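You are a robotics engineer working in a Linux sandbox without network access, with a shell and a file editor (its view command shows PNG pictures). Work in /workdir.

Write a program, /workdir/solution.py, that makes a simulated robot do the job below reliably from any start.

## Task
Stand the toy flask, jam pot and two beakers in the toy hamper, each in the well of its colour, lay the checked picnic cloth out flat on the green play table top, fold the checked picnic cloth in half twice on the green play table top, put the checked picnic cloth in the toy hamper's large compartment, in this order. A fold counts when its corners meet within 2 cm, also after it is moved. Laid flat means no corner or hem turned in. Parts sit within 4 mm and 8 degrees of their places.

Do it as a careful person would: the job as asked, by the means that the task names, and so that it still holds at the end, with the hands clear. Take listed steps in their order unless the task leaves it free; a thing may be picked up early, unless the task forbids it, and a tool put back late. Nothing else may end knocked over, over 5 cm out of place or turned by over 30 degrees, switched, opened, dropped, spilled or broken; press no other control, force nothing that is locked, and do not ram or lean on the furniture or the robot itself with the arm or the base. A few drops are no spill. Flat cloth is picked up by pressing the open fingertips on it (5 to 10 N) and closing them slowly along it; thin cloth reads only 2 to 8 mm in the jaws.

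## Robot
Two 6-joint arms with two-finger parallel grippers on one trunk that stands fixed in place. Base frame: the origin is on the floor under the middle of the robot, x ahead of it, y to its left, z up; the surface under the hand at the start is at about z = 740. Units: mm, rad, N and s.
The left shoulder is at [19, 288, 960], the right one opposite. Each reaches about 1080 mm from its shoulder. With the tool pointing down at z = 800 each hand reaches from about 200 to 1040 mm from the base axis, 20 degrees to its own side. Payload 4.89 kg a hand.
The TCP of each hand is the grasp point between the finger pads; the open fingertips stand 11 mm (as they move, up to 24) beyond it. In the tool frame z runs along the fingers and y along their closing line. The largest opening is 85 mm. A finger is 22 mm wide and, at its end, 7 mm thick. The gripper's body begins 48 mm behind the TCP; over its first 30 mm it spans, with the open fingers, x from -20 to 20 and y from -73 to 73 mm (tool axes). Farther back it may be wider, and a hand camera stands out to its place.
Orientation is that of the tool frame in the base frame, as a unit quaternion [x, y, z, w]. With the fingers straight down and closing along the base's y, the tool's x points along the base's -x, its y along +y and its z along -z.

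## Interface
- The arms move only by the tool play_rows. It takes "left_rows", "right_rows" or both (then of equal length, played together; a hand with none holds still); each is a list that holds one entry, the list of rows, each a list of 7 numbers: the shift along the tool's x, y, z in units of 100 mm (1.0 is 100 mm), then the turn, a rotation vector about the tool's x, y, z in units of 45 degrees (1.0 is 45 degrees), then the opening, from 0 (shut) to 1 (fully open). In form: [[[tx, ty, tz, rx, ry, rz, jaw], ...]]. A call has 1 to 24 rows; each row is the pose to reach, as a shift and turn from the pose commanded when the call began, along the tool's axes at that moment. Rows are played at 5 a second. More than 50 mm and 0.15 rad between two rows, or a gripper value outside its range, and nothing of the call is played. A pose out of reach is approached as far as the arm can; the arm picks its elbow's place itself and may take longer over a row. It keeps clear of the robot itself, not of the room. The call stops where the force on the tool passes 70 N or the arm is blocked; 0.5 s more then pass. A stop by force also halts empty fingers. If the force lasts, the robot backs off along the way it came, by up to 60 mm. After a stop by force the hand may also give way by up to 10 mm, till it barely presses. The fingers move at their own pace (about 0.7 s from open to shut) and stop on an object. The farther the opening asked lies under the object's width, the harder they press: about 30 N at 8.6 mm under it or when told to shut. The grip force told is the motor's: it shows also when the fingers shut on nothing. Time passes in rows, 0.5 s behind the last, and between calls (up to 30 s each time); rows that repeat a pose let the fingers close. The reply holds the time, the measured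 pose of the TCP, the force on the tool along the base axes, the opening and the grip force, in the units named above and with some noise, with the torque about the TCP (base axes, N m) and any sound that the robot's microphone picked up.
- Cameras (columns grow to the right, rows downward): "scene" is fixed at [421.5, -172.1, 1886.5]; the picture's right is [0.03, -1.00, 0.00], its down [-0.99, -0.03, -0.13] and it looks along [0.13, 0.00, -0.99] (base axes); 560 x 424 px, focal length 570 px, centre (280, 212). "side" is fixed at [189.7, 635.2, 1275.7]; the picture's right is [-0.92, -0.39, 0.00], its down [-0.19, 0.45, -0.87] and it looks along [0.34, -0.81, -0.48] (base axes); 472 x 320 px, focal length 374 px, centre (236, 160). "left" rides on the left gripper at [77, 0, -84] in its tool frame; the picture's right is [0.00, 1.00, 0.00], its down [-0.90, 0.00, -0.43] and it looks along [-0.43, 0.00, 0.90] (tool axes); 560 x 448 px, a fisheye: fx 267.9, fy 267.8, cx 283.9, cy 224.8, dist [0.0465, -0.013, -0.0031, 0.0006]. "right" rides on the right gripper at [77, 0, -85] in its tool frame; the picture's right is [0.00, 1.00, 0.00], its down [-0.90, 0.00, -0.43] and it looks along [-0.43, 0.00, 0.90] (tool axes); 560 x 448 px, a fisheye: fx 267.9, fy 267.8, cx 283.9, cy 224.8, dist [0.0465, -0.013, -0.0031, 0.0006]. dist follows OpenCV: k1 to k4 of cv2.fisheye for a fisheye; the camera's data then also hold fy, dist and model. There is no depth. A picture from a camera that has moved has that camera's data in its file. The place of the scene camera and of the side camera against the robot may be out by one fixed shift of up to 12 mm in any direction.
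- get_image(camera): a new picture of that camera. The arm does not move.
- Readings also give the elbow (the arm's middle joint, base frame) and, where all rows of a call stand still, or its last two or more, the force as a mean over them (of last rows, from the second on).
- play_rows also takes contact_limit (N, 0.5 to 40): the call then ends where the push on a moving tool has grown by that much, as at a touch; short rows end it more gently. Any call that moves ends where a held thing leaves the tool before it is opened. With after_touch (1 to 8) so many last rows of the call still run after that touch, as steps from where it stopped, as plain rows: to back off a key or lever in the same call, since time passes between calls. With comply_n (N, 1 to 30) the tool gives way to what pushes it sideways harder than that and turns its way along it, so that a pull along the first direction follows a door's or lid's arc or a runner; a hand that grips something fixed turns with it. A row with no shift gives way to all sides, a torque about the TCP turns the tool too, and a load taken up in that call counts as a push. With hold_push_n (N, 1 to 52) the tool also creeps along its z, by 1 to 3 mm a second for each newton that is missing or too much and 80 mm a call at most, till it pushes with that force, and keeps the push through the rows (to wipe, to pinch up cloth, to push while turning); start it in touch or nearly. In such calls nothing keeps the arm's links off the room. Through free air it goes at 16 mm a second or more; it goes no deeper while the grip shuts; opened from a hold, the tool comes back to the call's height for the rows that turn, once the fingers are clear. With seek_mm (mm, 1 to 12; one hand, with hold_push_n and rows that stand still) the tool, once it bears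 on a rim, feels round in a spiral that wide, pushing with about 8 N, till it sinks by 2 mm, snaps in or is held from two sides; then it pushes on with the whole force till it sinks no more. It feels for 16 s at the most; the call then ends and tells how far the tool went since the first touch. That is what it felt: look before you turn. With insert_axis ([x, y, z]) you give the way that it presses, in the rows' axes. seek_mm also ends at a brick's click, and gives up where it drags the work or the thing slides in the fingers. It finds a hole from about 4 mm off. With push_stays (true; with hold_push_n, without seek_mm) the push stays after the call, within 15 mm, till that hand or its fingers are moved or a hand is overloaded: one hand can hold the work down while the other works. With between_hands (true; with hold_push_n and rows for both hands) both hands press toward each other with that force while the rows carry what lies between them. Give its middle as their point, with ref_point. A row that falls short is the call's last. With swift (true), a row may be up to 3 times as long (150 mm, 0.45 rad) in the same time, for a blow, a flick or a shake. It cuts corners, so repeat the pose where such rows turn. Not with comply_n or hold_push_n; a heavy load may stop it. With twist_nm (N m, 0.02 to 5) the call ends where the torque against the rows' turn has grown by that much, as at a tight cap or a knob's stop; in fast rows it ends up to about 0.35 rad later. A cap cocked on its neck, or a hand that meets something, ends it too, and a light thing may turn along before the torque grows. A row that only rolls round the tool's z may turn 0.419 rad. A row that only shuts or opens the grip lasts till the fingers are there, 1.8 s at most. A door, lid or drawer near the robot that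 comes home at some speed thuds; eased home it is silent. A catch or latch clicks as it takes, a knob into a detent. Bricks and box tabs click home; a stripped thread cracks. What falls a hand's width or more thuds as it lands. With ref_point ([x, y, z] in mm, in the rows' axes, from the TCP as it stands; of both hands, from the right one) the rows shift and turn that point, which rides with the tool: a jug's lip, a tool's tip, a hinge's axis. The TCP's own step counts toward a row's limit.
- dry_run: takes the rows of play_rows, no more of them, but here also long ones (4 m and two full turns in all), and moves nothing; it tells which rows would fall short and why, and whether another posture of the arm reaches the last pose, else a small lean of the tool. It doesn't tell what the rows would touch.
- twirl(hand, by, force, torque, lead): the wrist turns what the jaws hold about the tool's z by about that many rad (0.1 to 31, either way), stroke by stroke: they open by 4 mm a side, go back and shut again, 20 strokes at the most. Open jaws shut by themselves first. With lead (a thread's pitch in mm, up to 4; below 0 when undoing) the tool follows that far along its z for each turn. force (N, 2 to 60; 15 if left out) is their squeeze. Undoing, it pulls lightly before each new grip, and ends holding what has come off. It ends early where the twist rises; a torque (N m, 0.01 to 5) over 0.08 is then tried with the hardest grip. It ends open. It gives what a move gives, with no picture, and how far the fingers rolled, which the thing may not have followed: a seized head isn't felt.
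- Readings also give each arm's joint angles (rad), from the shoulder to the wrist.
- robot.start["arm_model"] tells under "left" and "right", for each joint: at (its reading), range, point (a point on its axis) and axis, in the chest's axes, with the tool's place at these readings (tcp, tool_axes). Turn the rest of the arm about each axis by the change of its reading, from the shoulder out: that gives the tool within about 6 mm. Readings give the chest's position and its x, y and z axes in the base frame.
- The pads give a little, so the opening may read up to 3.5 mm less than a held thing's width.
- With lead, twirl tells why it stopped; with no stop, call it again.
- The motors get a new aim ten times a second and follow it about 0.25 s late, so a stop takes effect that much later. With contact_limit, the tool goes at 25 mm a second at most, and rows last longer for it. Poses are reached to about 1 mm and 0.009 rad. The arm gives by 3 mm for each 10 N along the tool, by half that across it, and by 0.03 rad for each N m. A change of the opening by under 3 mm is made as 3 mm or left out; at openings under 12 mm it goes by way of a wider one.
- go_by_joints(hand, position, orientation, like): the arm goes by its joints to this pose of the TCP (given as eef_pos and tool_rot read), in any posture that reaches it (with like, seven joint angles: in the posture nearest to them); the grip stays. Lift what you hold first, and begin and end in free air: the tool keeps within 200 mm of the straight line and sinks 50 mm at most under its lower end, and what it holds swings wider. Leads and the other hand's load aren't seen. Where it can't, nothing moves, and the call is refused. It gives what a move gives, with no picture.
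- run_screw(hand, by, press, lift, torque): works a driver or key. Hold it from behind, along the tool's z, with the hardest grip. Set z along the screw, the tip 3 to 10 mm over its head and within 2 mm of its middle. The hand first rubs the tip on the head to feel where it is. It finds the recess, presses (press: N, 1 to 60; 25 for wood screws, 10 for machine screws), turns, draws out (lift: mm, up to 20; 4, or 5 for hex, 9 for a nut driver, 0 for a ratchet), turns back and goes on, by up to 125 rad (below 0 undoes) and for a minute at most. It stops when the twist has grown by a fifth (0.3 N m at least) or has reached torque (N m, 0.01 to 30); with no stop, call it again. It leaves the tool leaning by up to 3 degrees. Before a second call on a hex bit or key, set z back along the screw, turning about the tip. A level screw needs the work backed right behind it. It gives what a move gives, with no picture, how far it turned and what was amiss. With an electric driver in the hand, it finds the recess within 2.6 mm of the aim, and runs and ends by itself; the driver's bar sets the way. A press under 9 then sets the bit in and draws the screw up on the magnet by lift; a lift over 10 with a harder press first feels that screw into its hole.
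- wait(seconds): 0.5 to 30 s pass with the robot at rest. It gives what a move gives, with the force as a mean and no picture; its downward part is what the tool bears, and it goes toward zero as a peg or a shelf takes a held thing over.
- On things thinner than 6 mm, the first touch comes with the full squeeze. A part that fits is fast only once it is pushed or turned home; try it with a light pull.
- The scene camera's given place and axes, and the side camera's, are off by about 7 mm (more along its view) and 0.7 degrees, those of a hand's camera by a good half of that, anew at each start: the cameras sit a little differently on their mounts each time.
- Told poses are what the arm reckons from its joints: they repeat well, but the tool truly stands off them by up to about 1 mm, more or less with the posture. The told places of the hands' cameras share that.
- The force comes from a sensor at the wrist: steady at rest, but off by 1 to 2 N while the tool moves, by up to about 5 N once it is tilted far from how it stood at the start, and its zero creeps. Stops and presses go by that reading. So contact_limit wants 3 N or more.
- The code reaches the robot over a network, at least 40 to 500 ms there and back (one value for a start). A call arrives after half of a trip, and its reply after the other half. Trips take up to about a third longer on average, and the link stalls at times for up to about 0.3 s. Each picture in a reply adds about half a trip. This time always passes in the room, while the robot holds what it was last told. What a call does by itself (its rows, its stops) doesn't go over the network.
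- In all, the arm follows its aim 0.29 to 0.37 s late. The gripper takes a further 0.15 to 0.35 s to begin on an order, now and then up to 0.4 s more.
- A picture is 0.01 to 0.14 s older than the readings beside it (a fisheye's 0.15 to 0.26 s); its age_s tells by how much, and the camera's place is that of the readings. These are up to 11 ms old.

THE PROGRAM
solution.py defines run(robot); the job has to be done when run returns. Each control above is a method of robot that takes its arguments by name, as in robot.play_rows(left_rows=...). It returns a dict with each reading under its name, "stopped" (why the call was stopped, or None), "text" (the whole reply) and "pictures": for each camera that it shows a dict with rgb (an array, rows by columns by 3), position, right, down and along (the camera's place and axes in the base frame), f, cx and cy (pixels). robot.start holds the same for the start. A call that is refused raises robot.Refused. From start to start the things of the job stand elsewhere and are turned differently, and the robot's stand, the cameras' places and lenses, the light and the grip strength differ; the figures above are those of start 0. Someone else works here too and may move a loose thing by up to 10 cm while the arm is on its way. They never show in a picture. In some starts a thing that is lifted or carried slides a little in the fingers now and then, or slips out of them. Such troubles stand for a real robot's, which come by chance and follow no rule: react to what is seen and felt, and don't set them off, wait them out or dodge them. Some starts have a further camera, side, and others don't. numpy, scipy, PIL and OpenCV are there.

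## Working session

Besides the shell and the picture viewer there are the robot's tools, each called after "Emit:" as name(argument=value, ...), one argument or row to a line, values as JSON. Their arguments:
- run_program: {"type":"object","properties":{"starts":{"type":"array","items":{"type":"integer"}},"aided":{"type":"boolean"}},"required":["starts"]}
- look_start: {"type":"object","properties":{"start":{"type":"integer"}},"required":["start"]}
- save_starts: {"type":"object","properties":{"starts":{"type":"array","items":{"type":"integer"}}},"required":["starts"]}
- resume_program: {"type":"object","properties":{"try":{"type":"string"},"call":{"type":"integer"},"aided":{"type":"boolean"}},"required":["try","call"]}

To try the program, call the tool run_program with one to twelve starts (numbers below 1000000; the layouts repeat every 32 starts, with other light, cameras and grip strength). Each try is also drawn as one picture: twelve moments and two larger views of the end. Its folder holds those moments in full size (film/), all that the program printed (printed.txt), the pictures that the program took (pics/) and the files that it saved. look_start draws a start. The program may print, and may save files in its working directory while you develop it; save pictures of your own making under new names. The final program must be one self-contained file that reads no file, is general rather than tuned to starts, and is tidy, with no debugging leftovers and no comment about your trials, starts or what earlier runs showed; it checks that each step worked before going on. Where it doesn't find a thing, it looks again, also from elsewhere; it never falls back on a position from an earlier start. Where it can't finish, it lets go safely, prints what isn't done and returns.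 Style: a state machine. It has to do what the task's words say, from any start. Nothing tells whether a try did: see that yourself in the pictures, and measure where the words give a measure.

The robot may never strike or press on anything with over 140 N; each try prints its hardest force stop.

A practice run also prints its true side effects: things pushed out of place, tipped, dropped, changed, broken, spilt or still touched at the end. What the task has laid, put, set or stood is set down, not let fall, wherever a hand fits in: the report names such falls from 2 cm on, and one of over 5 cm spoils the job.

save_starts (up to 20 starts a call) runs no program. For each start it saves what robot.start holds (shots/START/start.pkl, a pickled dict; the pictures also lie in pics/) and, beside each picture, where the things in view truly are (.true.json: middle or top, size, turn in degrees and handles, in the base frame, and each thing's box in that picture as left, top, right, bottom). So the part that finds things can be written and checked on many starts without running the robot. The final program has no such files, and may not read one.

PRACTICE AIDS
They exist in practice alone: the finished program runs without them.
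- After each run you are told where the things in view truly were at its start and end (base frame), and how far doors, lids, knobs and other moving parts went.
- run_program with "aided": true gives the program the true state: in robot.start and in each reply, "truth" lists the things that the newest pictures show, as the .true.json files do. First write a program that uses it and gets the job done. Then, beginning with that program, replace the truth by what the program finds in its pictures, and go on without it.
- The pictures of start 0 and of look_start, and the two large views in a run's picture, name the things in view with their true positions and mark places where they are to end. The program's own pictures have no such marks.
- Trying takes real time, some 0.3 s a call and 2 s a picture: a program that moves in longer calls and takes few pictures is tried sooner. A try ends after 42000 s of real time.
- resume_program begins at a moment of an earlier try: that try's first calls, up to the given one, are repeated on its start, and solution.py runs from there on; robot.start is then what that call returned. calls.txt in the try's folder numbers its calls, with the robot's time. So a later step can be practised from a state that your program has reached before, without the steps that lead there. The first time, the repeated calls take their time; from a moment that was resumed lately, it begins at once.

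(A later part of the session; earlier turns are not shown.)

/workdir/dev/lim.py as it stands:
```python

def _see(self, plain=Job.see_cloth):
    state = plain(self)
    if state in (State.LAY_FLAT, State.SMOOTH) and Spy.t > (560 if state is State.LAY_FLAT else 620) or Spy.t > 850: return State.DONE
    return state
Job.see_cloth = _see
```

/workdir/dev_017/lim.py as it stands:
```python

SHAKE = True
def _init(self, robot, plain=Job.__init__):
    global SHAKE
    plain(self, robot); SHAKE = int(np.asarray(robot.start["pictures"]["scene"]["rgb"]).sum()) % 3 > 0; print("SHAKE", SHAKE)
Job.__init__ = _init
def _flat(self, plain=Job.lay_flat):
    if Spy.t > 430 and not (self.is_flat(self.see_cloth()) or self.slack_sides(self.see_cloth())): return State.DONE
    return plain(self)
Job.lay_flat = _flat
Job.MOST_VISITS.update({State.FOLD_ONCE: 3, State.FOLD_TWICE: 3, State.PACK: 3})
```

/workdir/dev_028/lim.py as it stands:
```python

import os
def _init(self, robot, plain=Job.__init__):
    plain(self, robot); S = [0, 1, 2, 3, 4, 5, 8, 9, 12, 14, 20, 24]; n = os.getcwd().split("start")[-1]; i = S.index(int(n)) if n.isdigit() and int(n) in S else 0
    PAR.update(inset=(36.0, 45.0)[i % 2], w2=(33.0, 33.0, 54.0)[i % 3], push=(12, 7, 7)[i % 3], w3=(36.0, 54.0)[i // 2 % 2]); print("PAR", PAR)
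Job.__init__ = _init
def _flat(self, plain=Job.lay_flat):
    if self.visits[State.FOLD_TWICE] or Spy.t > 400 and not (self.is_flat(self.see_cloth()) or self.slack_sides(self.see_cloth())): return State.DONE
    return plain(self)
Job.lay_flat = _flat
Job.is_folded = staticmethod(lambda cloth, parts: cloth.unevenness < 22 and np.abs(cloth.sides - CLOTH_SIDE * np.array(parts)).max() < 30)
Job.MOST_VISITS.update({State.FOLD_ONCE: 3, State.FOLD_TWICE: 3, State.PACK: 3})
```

```bash
cd /workdir && wc -l dev/p*.py dev/hook.py dev/lim.py
```

```text
   302 dev/p1_base.py
   134 dev/p2_vision.py
   177 dev/p3_toys.py
   180 dev/p4_cloth.py
   392 dev/p5_plan.py
   796 dev/p6_job.py
    48 dev/hook.py
     6 dev/lim.py
  2035 total
```

```bash
cd /workdir && cat dev/p5_plan.py
```

```text
# ---------------------------------------------------------------------------------------- planning

Site = namedtuple("Site", "point outward cost")
Grip = namedtuple("Grip", "pose outward cost")


class Plan(namedtuple("Plan", "grips carry lay swing goal cost")):
    """How the cloth is gripped, and the stations that carry it and lay it down, turned by the swing."""

    @property
    def poses(self):
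        return {hand: grip.pose for hand, grip in self.grips.items()}


class Room:
    """What the arms have to keep clear of, and poses and ways that do so."""

    SPARE = 4.0
    LEANS = np.arange(-0.8, 0.81, 0.1)

    def __init__(self, table, hamper):
        self.table, self.hamper = table, hamper
        self.loose, self.stood = {}, []

    @property
    def compartment(self):
        return Frame(self.hamper.world(COMPARTMENT), self.hamper.yaw)

    def in_well(self, toy):
        return Sighting(toy, at(self.hamper.world(toy.well), HAMPER_FLOOR_Z + toy.height / 2), UP)

    def slack(self, hand, pose):
        """How far the arm is, in this pose, from its limits and from anything in the room."""
        posture = Posture(hand, pose)
        balls, index = posture.balls, np.arange(len(Posture.RADII))
        (x, y), z = np.moveaxis(self.table.local(balls), -1, 0), balls[..., 2]
        gaps = [TABLE_HALF[0] + GAP_TO_BACK_WALL - x,
                TABLE_HALF[1] + y + np.where(z - Posture.RADII > SILL_Z, GAP_TO_SIDE_WALL, GAP_TO_SILL),
                np.where(index < Posture.FINGERTIPS, np.inf, np.hypot(*np.maximum([z - TABLE_Z, -TABLE_HALF[0] - x], 0))),
                np.where(index < Posture.HAND_AND_WRIST, norm(np.maximum(np.abs(balls[..., :2]) - CHEST_HALF, 0)), np.inf)]
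        local = self.hamper.local(balls)
        blocks = [(norm(np.maximum(np.abs(local - middle) - half, 0)), HAMPER_RIM_Z) for middle, half in HAMPER_WALLS]
        for thing in [*self.loose.values(), *map(self.in_well, self.stood)]:
            toy = thing.toy
            radius, rise = (toy.radius, toy.height / 2) if thing.upright else (toy.height / 2, toy.radius)
            blocks.append((np.maximum(norm((balls - thing.middle)[..., :2]) - radius, 0), thing.middle[2] + rise))
        gaps += [np.hypot(beside, np.maximum(z - top, 0)) for beside, top in blocks]
        return np.minimum(posture.slack, np.min(np.min(gaps, axis=0) - Posture.RADII, axis=-1))

    def reaching(self, hand, pose):
        """The pose, leaned no more than it takes to reach it and clear the walls."""
        if self.slack(hand, pose) >= 2 * self.SPARE:
            return pose
        leaned = pose.but(lean=pose.lean + self.extra_leans(hand, pose.tip))
        return leaned[np.argmax(np.minimum(self.slack(hand, leaned), 2 * self.SPARE))]

    def extra_leans(self, hand, point):
        away = bearing(point - ARM_BASE[hand])
        ways = heading(np.array([away, *self.table.yaw - np.pi * np.array([0.25, 0.5, 0.0, 1.0]), away + np.pi]))
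        return (np.arange(0.0, 1.21, 0.1)[:, None, None] * ways).reshape(-1, 2)

    def viewpoint(self, target, distance, yaw=0.1, aslant=0.1):
        """A pose from which the right hand's camera sees the target."""
        poses = Pose(target, yaw, self.extra_leans(RIGHT, target))
        poses = poses.shifted(-poses.rot @ (distance * unit([-aslant, 0.0, 1.0]) + CAMERA_MOUNT))
        return poses[np.argmax(np.minimum(self.slack(RIGHT, poses), 2 * self.SPARE))]

    def is_clear(self, poses, stations):
        """Whether the way through the stations is free; arms that start in a tight spot may not go deeper."""
        path = path_through(poses, [{}, *stations], 25.0)
        gap = gap_between(*(Posture(hand, path[hand]).balls for hand in HANDS)) - self.SPARE
        slacks = [gap, *(self.slack(hand, path[hand]) for hand in HANDS)]
        return all(slack.min() >= min(0.0, slack[0] - 2) for slack in slacks)

    def way(self, poses, goals, height):
        """Stations that take the hands up, across at the height and down to their goals without meeting."""
        park = {hand: {hand: PARKED[hand].but(opening=poses[hand].opening)} for hand in HANDS}
        single = {hand: {hand: goals[hand]} if hand in goals else {} for hand in HANDS}
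        for legs in ([goals], [single[RIGHT], single[LEFT]], [single[LEFT], single[RIGHT]],
                     [park[LEFT], single[RIGHT], single[LEFT]], [park[RIGHT], single[LEFT], single[RIGHT]],
                     [{**park[LEFT], **park[RIGHT]}, goals]):
            now, stations = dict(poses), []
            for leg in filter(None, legs):
                for part in (0.0, 0.5, 1.0):
                    between = {hand: Pose(*Pose.split(now[hand].numbers * (1 - part) + goal.numbers * part))
                               for hand, goal in leg.items()}
                    stations.append({hand: self.reaching(hand, pose.shifted(UP * max(height - pose.tip[2], 0)))
                                     for hand, pose in between.items()})
                stations.append(leg)
                now.update(leg)
            if self.is_clear(poses, stations):
                return stations
        return None

    def level_poses(self, hand, point, yaw, opening):
        """Poses whose level jaws touch down at the point, and a cost for each: endless where it isn't free."""
        leans = self.LEANS[:, None] * heading(yaw)
        ahead, rise = 8 * unit(leans) * ramp(norm(leans), 0.0, 0.2)[:, None], FINGER_HALF_WIDTH * np.sin(norm(leans))
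        poses = Pose(point + at(ahead, rise), yaw, leans, opening)
        return poses, np.where(self.slack(hand, poses) >= self.SPARE, norm(leans) + norm(leans) ** 2, np.inf)

    def side_by_side(self, choices):
        """The cheapest poses, out of each hand's choices, that keep clear of each other, and their cost."""
        costs = sum(np.ix_(*(cost for _, cost in choices.values())))
        if len(choices) == 2 and np.isfinite(costs.min()):
            one, other = (Posture(hand, poses).balls for hand, (poses, _) in choices.items())
            costs = np.where(gap_between(one[:, None], other) >= 4 * self.SPARE, costs, np.inf)
        best = np.unravel_index(costs.argmin(), costs.shape)
        return {hand: poses[index] for (hand, (poses, _)), index in zip(choices.items(), best)}, costs.min()

    def grips(self, sites, opening):
        """The ways for the hands to pinch, each at one of its sites, cheapest first."""
        choices = {hand: [] for hand in sites}
        for hand in sites:
            for site, flip in product(sites[hand], (-0.5, 0.5)):
                away = bearing(site.point - ARM_BASE[hand])
                yaw = away + wrap(site.outward + flip * np.pi - away)
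                poses, costs = self.level_poses(hand, site.point, yaw, opening)
                if np.isfinite(costs.min()) and self.table.beyond(TABLE_HALF, site.point) < -18:
                    choices[hand].append((site, (poses, costs + site.cost + 0.02 * abs(yaw - away))))
        ways = []
        for chosen in product(*choices.values()):
            poses, cost = self.side_by_side({hand: choice for hand, (_, choice) in zip(sites, chosen)})
            if np.isfinite(cost):
                ways.append({hand: Grip(poses[hand], site.outward, cost / len(sites))
                             for hand, (site, _) in zip(sites, chosen)})
        return sorted(ways, key=lambda way: sum(grip.cost for grip in way.values()))

    def slides(self, spots, start, goal):
        """Ways, each with its cost, in which open fingertips on these spots of the cloth slide it from frame to frame.

        The fingers spread a little on the way, which keeps the cloth taut, and they turn it away from the table's edge.
        """
        swing, pair = goal.yaw - start.yaw, len(spots) == 2
        for hands, yaws in product(permutations(HANDS) if pair else [[RIGHT]],
                                   product(np.arange(-2, 2.1, 1 if pair else 0.25) * np.pi, repeat=len(spots))):
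            stations, cost = [], 0.0
            for part in np.linspace(0, 1, 2 + int(3 * abs(swing))):
                detour = 35 * min(abs(swing), 1.0) * np.sin(np.pi * part) * heading(self.table.yaw)
                frame = Frame(start.origin + (goal.origin - start.origin) * part + detour, start.yaw + swing * part)
                points = at(frame.world(np.array(spots) * (1 + 0.02 * abs(swing) * part)), TABLE_Z + 2)
                poses, leaning = self.side_by_side({hand: self.level_poses(hand, point, frame.yaw + yaw, 60.0)
                                                    for hand, point, yaw in zip(hands, points, yaws)})
                stations.append({hand: poses[hand].but(tip=at(point, poses[hand].tip[2])) for hand, point in zip(hands, points)})
                cost += leaning + sum(0.01 * abs(pose.yaw) for pose in poses.values())
                if np.isinf(cost):
                    break
            else:
                if self.is_clear({**PARKED, **stations[0]}, stations):
                    yield cost, stations

    def stations(self, route):
        """How far the hands have to lean beyond the route's steps, endlessly if that won't do, and its stations."""
        steps, best = [step for part in route for step in part], dict.fromkeys(HANDS, (np.inf, []))
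        for hand, flip in product(HANDS, (0.0, -np.pi, np.pi)):
            cost, poses = 0.05 * abs(flip), []
            for ideal in (step.pose(hand, self.table, flip) for step in steps):
                if cost >= best[hand][0]:
                    break
                pose = ideal
                if self.slack(hand, ideal) < 0:
                    pose = self.reaching(hand, ideal)
                    pose = pose.shifted(ideal.lower_pad - pose.lower_pad)
                    cost += 3 * norm(pose.lean - ideal.lean) / len(steps) if self.slack(hand, pose) >= 0 else np.inf
                poses.append(pose)
            best[hand] = min(best[hand], (cost, poses), key=lambda entry: entry[0])
        stations = (dict(zip(HANDS, pair)) for pair in zip(*(poses for _, poses in best.values())))
        return sum(cost for cost, _ in best.values()), Route(*(list(islice(stations, len(part))) for part in route))

    def places(self, hold, tips):
        """Frames, each with a cost, in which the cloth fits on the table and the tips reach, now and next time."""
        origins = Map(self.table, TABLE_HALF, 12.0).points[..., :2].reshape(-1, 1, 2)
        border, places = np.vstack([spaced(np.array(hold.footprint), 30.0), hold.footprint]), []
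        for yaw in self.table.yaw + np.radians(hold.headings if hold.dip else np.arange(-180, 180, 15)):
            points = origins + rotated(border, yaw)
            crowding = np.maximum(self.table.beyond(TABLE_HALF - 30, points), -self.hamper.beyond(HAMPER_HALF + 45, points))
            cost = (np.maximum(crowding.max(axis=1), 0) / 24) ** 3 + 0.25 * abs(wrap(yaw - hold.lead))
            cost += norm(points.mean(axis=1) - HANDY_PLACE) / 500
            cost += 2 * ramp(norm(origins + rotated(hold.next_grips, yaw) - ARM_BASE[LEFT][:2]).min(axis=1), 930, 1030)
            for (hand, tip), back in product(tips.items(), (0,) if hold.dip else (0, hold.slope[0][0])):
                spots = origins[:, 0] + rotated(tip - (back, 0), yaw)
                distance, (x, y) = norm(spots - ARM_BASE[hand][:2]), self.table.local(spots).T
                cost += 0.3 * ramp(distance, 950, 1090) if back else ramp(distance, 900, 1050)
                cost[(distance > (1090 if back else 1040)) | (x > TABLE_HALF[0] - 45) | (y < 70 - TABLE_HALF[1])] = np.inf
            for _ in range(3):
                best = cost.argmin()
                places.append((cost[best], Frame(origins[best, 0], yaw)))
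                cost[norm(origins[:, 0] - origins[best]) < 20] = np.inf
        return [place for place in places if place[0] < 6]

    def track(self, goal, hold, tips):
        """The frames and heights that held cloth is drawn through to the goal.

        With a dip, the free hem first hangs below the table's near edge, which combs it backward.
        """
        if not hold.dip:
            return [(Frame(goal.world((-back, 0)), goal.yaw), height) for back, height in hold.slope]
        landing = [(back, height) for back, height in hold.slope if height < hold.dip]
        track = self.track(goal, Hold(landing, 0), tips)
        while self.table.local(track[0][0].world(tips))[:, 0].max() > -TABLE_HALF[0] - 40:
            (origin, yaw), _ = track[0]
            bend = np.clip(self.table.yaw - yaw, -0.12, 0.12)
            track.insert(0, (Frame(origin - 20 * heading(yaw + bend / 2), yaw + bend), hold.dip))
        return [(track[0][0], hold.slope[0][1]), *track[:-len(landing):3], *track[-len(landing):]]

    def carrying(self, grips, start, goal, hold):
        """The plan that takes the pinched cloth from the start frame to the goal frame, or None."""
        spots = {hand: start.local(grip.pose.tip) for hand, grip in grips.items()}
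        wide = {hand: hold.widened(spot) for hand, spot in spots.items()}
        track, floor = self.track(goal, hold, list(wide.values())), floor_under(goal.origin, self.hamper)
        first, top = track[0]
        first_swing = wrap(first.yaw - start.yaw)
        swing = first_swing + goal.yaw - first.yaw
        choices = {}
        for hand, grip in grips.items():
            yaw = grip.pose.yaw + swing
            poses = Pose(at(goal.world(wide[hand]), floor + track[-1][1] + FINGER_HALF_WIDTH * np.sin(np.abs(self.LEANS))),
                         yaw, self.LEANS[:, None] * heading(yaw), 0.0)
            cost = 0.5 * norm(poses.lean) + 0.6 * norm(poses.lean - rotated(grip.pose.lean, swing))
            opened = poses.but(opening=44.0).shifted(at(hold.stroke * heading(grip.outward + swing), 0))
            choices[hand] = poses, np.where(np.minimum(self.slack(hand, poses), self.slack(hand, opened)) >= 1, cost, np.inf)
        ends, cost = self.side_by_side(choices)
        if np.isinf(cost):
            return None

        def station(frame, tips, height, part=1.0):
            turned = frame.yaw - first.yaw + first_swing
            return {hand: self.reaching(hand, Pose(
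                at(frame.world(tips[hand]), floor + height), grip.pose.yaw + turned,
                rotated(grip.pose.lean * (1 - part) + rotated(ends[hand].lean, -swing) * part, turned), 0.0))
                for hand, grip in grips.items()}

        carry = [station(Frame(start.origin + (first.origin - start.origin) * part, first.yaw - first_swing * (1 - part)),
                         spots, top, part) for part in np.linspace(0, 1, 5)]
        lay = [station(frame, wide, height) for frame, height in track[:-1]] + [ends]
        if not self.is_clear({**PARKED, **{hand: grip.pose for hand, grip in grips.items()}}, carry + lay):
            return None
        return Plan(grips, carry, lay, swing, goal, cost)

    def plan(self, ways, start, places, hold):
        """The cheapest plan out of the ways to grip and the places to lay the cloth, or None."""
        tries = []
        for grips, (cost, goal) in product(ways, places):
            swing = wrap(goal.yaw - start.yaw)
            line = bearing(grips[RIGHT].pose.tip - grips[LEFT].pose.tip) + swing if len(grips) == 2 else -1.0
            rolls = [bearing(goal.origin - ARM_BASE[hand][:2]) - grip.pose.yaw - swing for hand, grip in grips.items()]
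            if -2.6 < line < 0.6 and np.max(np.abs(rolls)) < np.pi:
                tries.append((cost + sum(grip.cost for grip in grips.values()) + 0.1 * abs(swing), grips, goal))
        best, failures = None, Counter()
        for cost, grips, goal in sorted(tries, key=lambda entry: entry[0]):
            if best and cost > best.cost - 0.15 or sum(failures.values()) > 160:
                break
            if failures[id(grips)] < 12 and failures[id(goal)] < 4:
                plan = self.carrying(grips, start, goal, hold)
                if plan and (not best or cost + plan.cost < best.cost):
                    best = plan._replace(cost=cost + plan.cost)
                failures.update((id(grips), id(goal)))
        return best

    def plan_on_table(self, ways, start, hold):
        """The cheapest plan that lays the cloth on the table: over its edge, else down a long or a short slope."""
        plans, plain = [], hold._replace(dip=0.0)
        kinds = [(plain, 1.5), (plain._replace(slope=np.array(hold.slope) * (0.82, 1.0)), 2.0)]
        for kind, cost in [(hold, 0.0), *kinds] if hold.dip else [(kind, cost - 1.5) for kind, cost in kinds]:
            if ways and not any(plan.cost < cost + 1.0 for plan in plans):
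                tips = {hand: hold.widened(start.local(grip.pose.tip)) for hand, grip in ways[0].items()}
                plan = self.plan(ways, start, self.places(kind, tips), kind)
                plans += [plan._replace(cost=plan.cost + cost)] if plan else []
        return min(plans, key=lambda plan: plan.cost, default=None)


class Hold(namedtuple("Hold", "slope stroke footprint next_grips lead widen dip headings",
                      defaults=((), [(0, 0)], 0.0, 0.0, 0.0, (0, 15)))):
    """How held cloth comes down, in a frame at the held corner, hem or fold with x the way that it is drawn.

    The slope lists the tips' distances back from the end and their heights. The hands move apart by widen
    before it, and outward by the stroke as they open. The lead is the heading that suits best.
    """

    def widened(self, tip):
        return tip + (0, np.sign(tip[1]) * self.widen / 2)


HANDY_PLACE = np.array([620.0, -100.0])
LANDING = [(30, 38), (-10, 30), (0, 6)]
CORNER_HOLD = Hold([(410, 380), *LANDING], 27, [(20, 0), (-260, 100), (-390, 0), (-260, -100)], [(-45, 0)], 2.0)
HALF_CLOTH = CLOTH_SIDE / 2 * np.array([(0, -1), (0, 1), (-1, 1), (-1, -1)])
FOLD_HOLD = Hold([(200, 150), (200, 124), (140, 98), (60, 48), (0, 5)], 0, HALF_CLOTH, side_middles(HALF_CLOTH)[::2], dip=65.0)


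def hem_hold(span, widen, surer_side, combed):
    """Both hands on one edge. Unless they are a side's length apart, some cloth lies beyond the less sure corner."""
    skew = np.arccos(min(CLOTH_SIDE / span, 1.0))
    beyond = 0.8 * (CLOTH_SIDE * (np.cos(skew) + np.sin(skew)) - span)
    left, right = (span / 2 + (beyond if way * surer_side < 0 else 0.0) for way in (1, -1))
    front, back = 30, 30 - CLOTH_SIDE * np.cos(skew)
    footprint = np.array([(front, -span / 2), (front, span / 2), (back, left), (back, -right)])
    return Hold([(310, 290), (300, 245), (160, 125), *LANDING], 27, footprint, side_middles(footprint),
                widen=widen, dip=120.0 if combed else 0.0)


def corner_sites(cloth, corner, hamper, lead):
    """Where to pinch with both fingertips on the cloth next to a corner: across either edge, or along the middle."""
    middle, sites = unit(corner.sides.sum(axis=0)), []
    for inward in (*(unit(middle - side * (side @ middle)) for side in corner.sides), middle):
        if inward is middle:
            spots, cost = corner.point + (CORNER_INSET + np.arange(8, 24, 3)[:, None]) * middle, 0.5 * ramp(corner.angle, 0.9, 1.4)
        else:
            along = unit(middle - inward * (inward @ middle))
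            spots, cost = corner.point + CORNER_INSET * inward + np.arange(12, 40, 3)[:, None] * along, 0.0
        for index, spot in enumerate(spots):
            if cloth.depth(spot + 26 * inward) > 7 and cloth.depth(spot - 22 * inward) > 2:
                cost += 0.12 * index + 0.4 * (1 + inward @ heading(lead))
                sites.append(Site(at(spot, floor_under(spot, hamper) + 5), bearing(-inward), cost))
                break
    return sites


class Step(namedtuple("Step", "tips height roll lean opening", defaults=(0.0, SIDE_LEAN, 0.0))):
    """Both hands as they lean in to hold a cloth's side edges by their faces; the roll turns the held end over.

    The tips are given in the table's frame, the left one first.
    """

    def pose(self, hand, table, flip):
        """A flip of half a turn changes only the side that the hand's camera is on."""
        tips = table.world(self.tips)
        across = unit(tips[0] - tips[1])
        return Pose(at(tips[HANDS.index(hand)], TABLE_Z + self.height), bearing(-left_of(across)) + flip + SIDE[hand] * self.roll,
                    -SIDE[hand] * self.lean * across, self.opening)

    def opened(self, opening, out=0.0, up=0.0):
        """The step with the jaws opened away from the lower fingertips, and these moved out and up."""
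        inward, rise = rotated((opening / 2, -13 * (opening / FULL_OPENING) ** 2), self.lean)
        return self._replace(tips=self.tips + (out - inward) * OUTWARD, height=self.height + up + rise, opening=opening)

    def leaving(self, rise):
        """Steps that draw the lower fingertips out from under the cloth, with the upper ones well clear of it."""
        return [self.opened(13.0, 3), self.opened(34.0, 3), self.opened(34.0, 19, rise), self.opened(34.0, 32, rise + 35)]


Route = namedtuple("Route", "enter shut lift land leave")
OUTWARD = np.array([(0.0, 1.0), (0.0, -1.0)])


class Strip(namedtuple("Strip", "near far off_edge")):
    """Folded cloth at the table's near edge: its near and its far corners in the table's frame, the left ones first.

    The hands take it that far off the edge.
    """

    @classmethod
    def of(cls, corners, off_edge):
        return cls(*(end[np.argsort(-end[:, 1])] for end in corners[np.argsort(corners[:, 0])].reshape(2, 2, 2)), off_edge)

    @property
    def overhang(self):
        return -TABLE_HALF[0] - self.near[:, 0]

    def tips(self, inset):
        part = (-TABLE_HALF[0] - self.off_edge - self.near[:, :1]) / (self.far - self.near)[:, :1]
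        return self.near + part * (self.far - self.near) - inset * OUTWARD

    def scoop(self, inset):
        """Steps that bring the lower fingertips under the side edges, and steps that raise them as the jaws shut."""
        held = Step(self.tips(inset), 1.0)
        return ([held.opened(50.0, out, up) for out, up in ((inset + 11, 13), (inset + 11, -18), (0, -18))],
                [held.opened(opening, 0, -0.35 * opening) for opening in (44.0, 38.0, 32.0, 26.0, 20.0, 14.0, 14.0, 0.0)])

    def folding(self, drawn):
        """The route that lays the near end on the far one, once the cloth is drawn that far toward the robot."""
        tips, along = self.tips(11), unit(self.far - self.near)
        start, end = tips - (drawn, 0), self.far - 11 * OUTWARD - along * (tips - self.near)[:, :1] - (drawn, 0)
        rising = [(-0.06, 50, 0.4, 0.85)] if drawn else [(0.03, 18, 0.25, 0.8), (0.16, 56, 0.8, 0.9)]
        lift, land = ([Step(start + part * (end - start) - 3 * np.sin(roll) * OUTWARD, height, roll, lean)
                       for part, height, roll, lean in half] for half in (
            [*rising, (0.33, 105, 1.3, 1.1), (0.5, norm(end - start).mean() / 2 - 14, np.pi / 2, 1.1)],
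            [(0.67, 105, 1.85, 1.1), (0.85, 52, 2.35, 0.95), (0.96, 24, 2.9, 0.8), (1.0, 11, np.pi, 0.8)]))
        return Route(*self.scoop(11), lift, land, land[-1].leaving(2))

    def packing(self, place):
        """The route that hangs the cloth by its near end and lays it, far end first, in the middle of that frame."""
        tips = self.tips(18)
        length = np.mean(self.far[:, 0] - tips[:, 0])
        end = (CLOTH_SIDE / 4 - 3 - length, 0) + norm(tips[0] - tips[1]) / 2 * OUTWARD
        above, short, end = (place.world(end + (back, 0)) for back in (length + 8, 35, 0))
        lift = [Step(tips + (10, 0), 30, 0.3, 0.85), Step(tips + (70, 0), 120, 0.8, 1.0),
                Step(tips + (110, 0), length + 50, 0.9, 1.0), Step(above, length + 50, 0.9, 1.0)]
        land = [Step(above, length + 15, 0.9, 1.0), Step(short, 58, 0.7), Step(end, 15, 0.0, 0.55)]
        return Route(*self.scoop(18), lift, land, land[-1].leaving(16))
```

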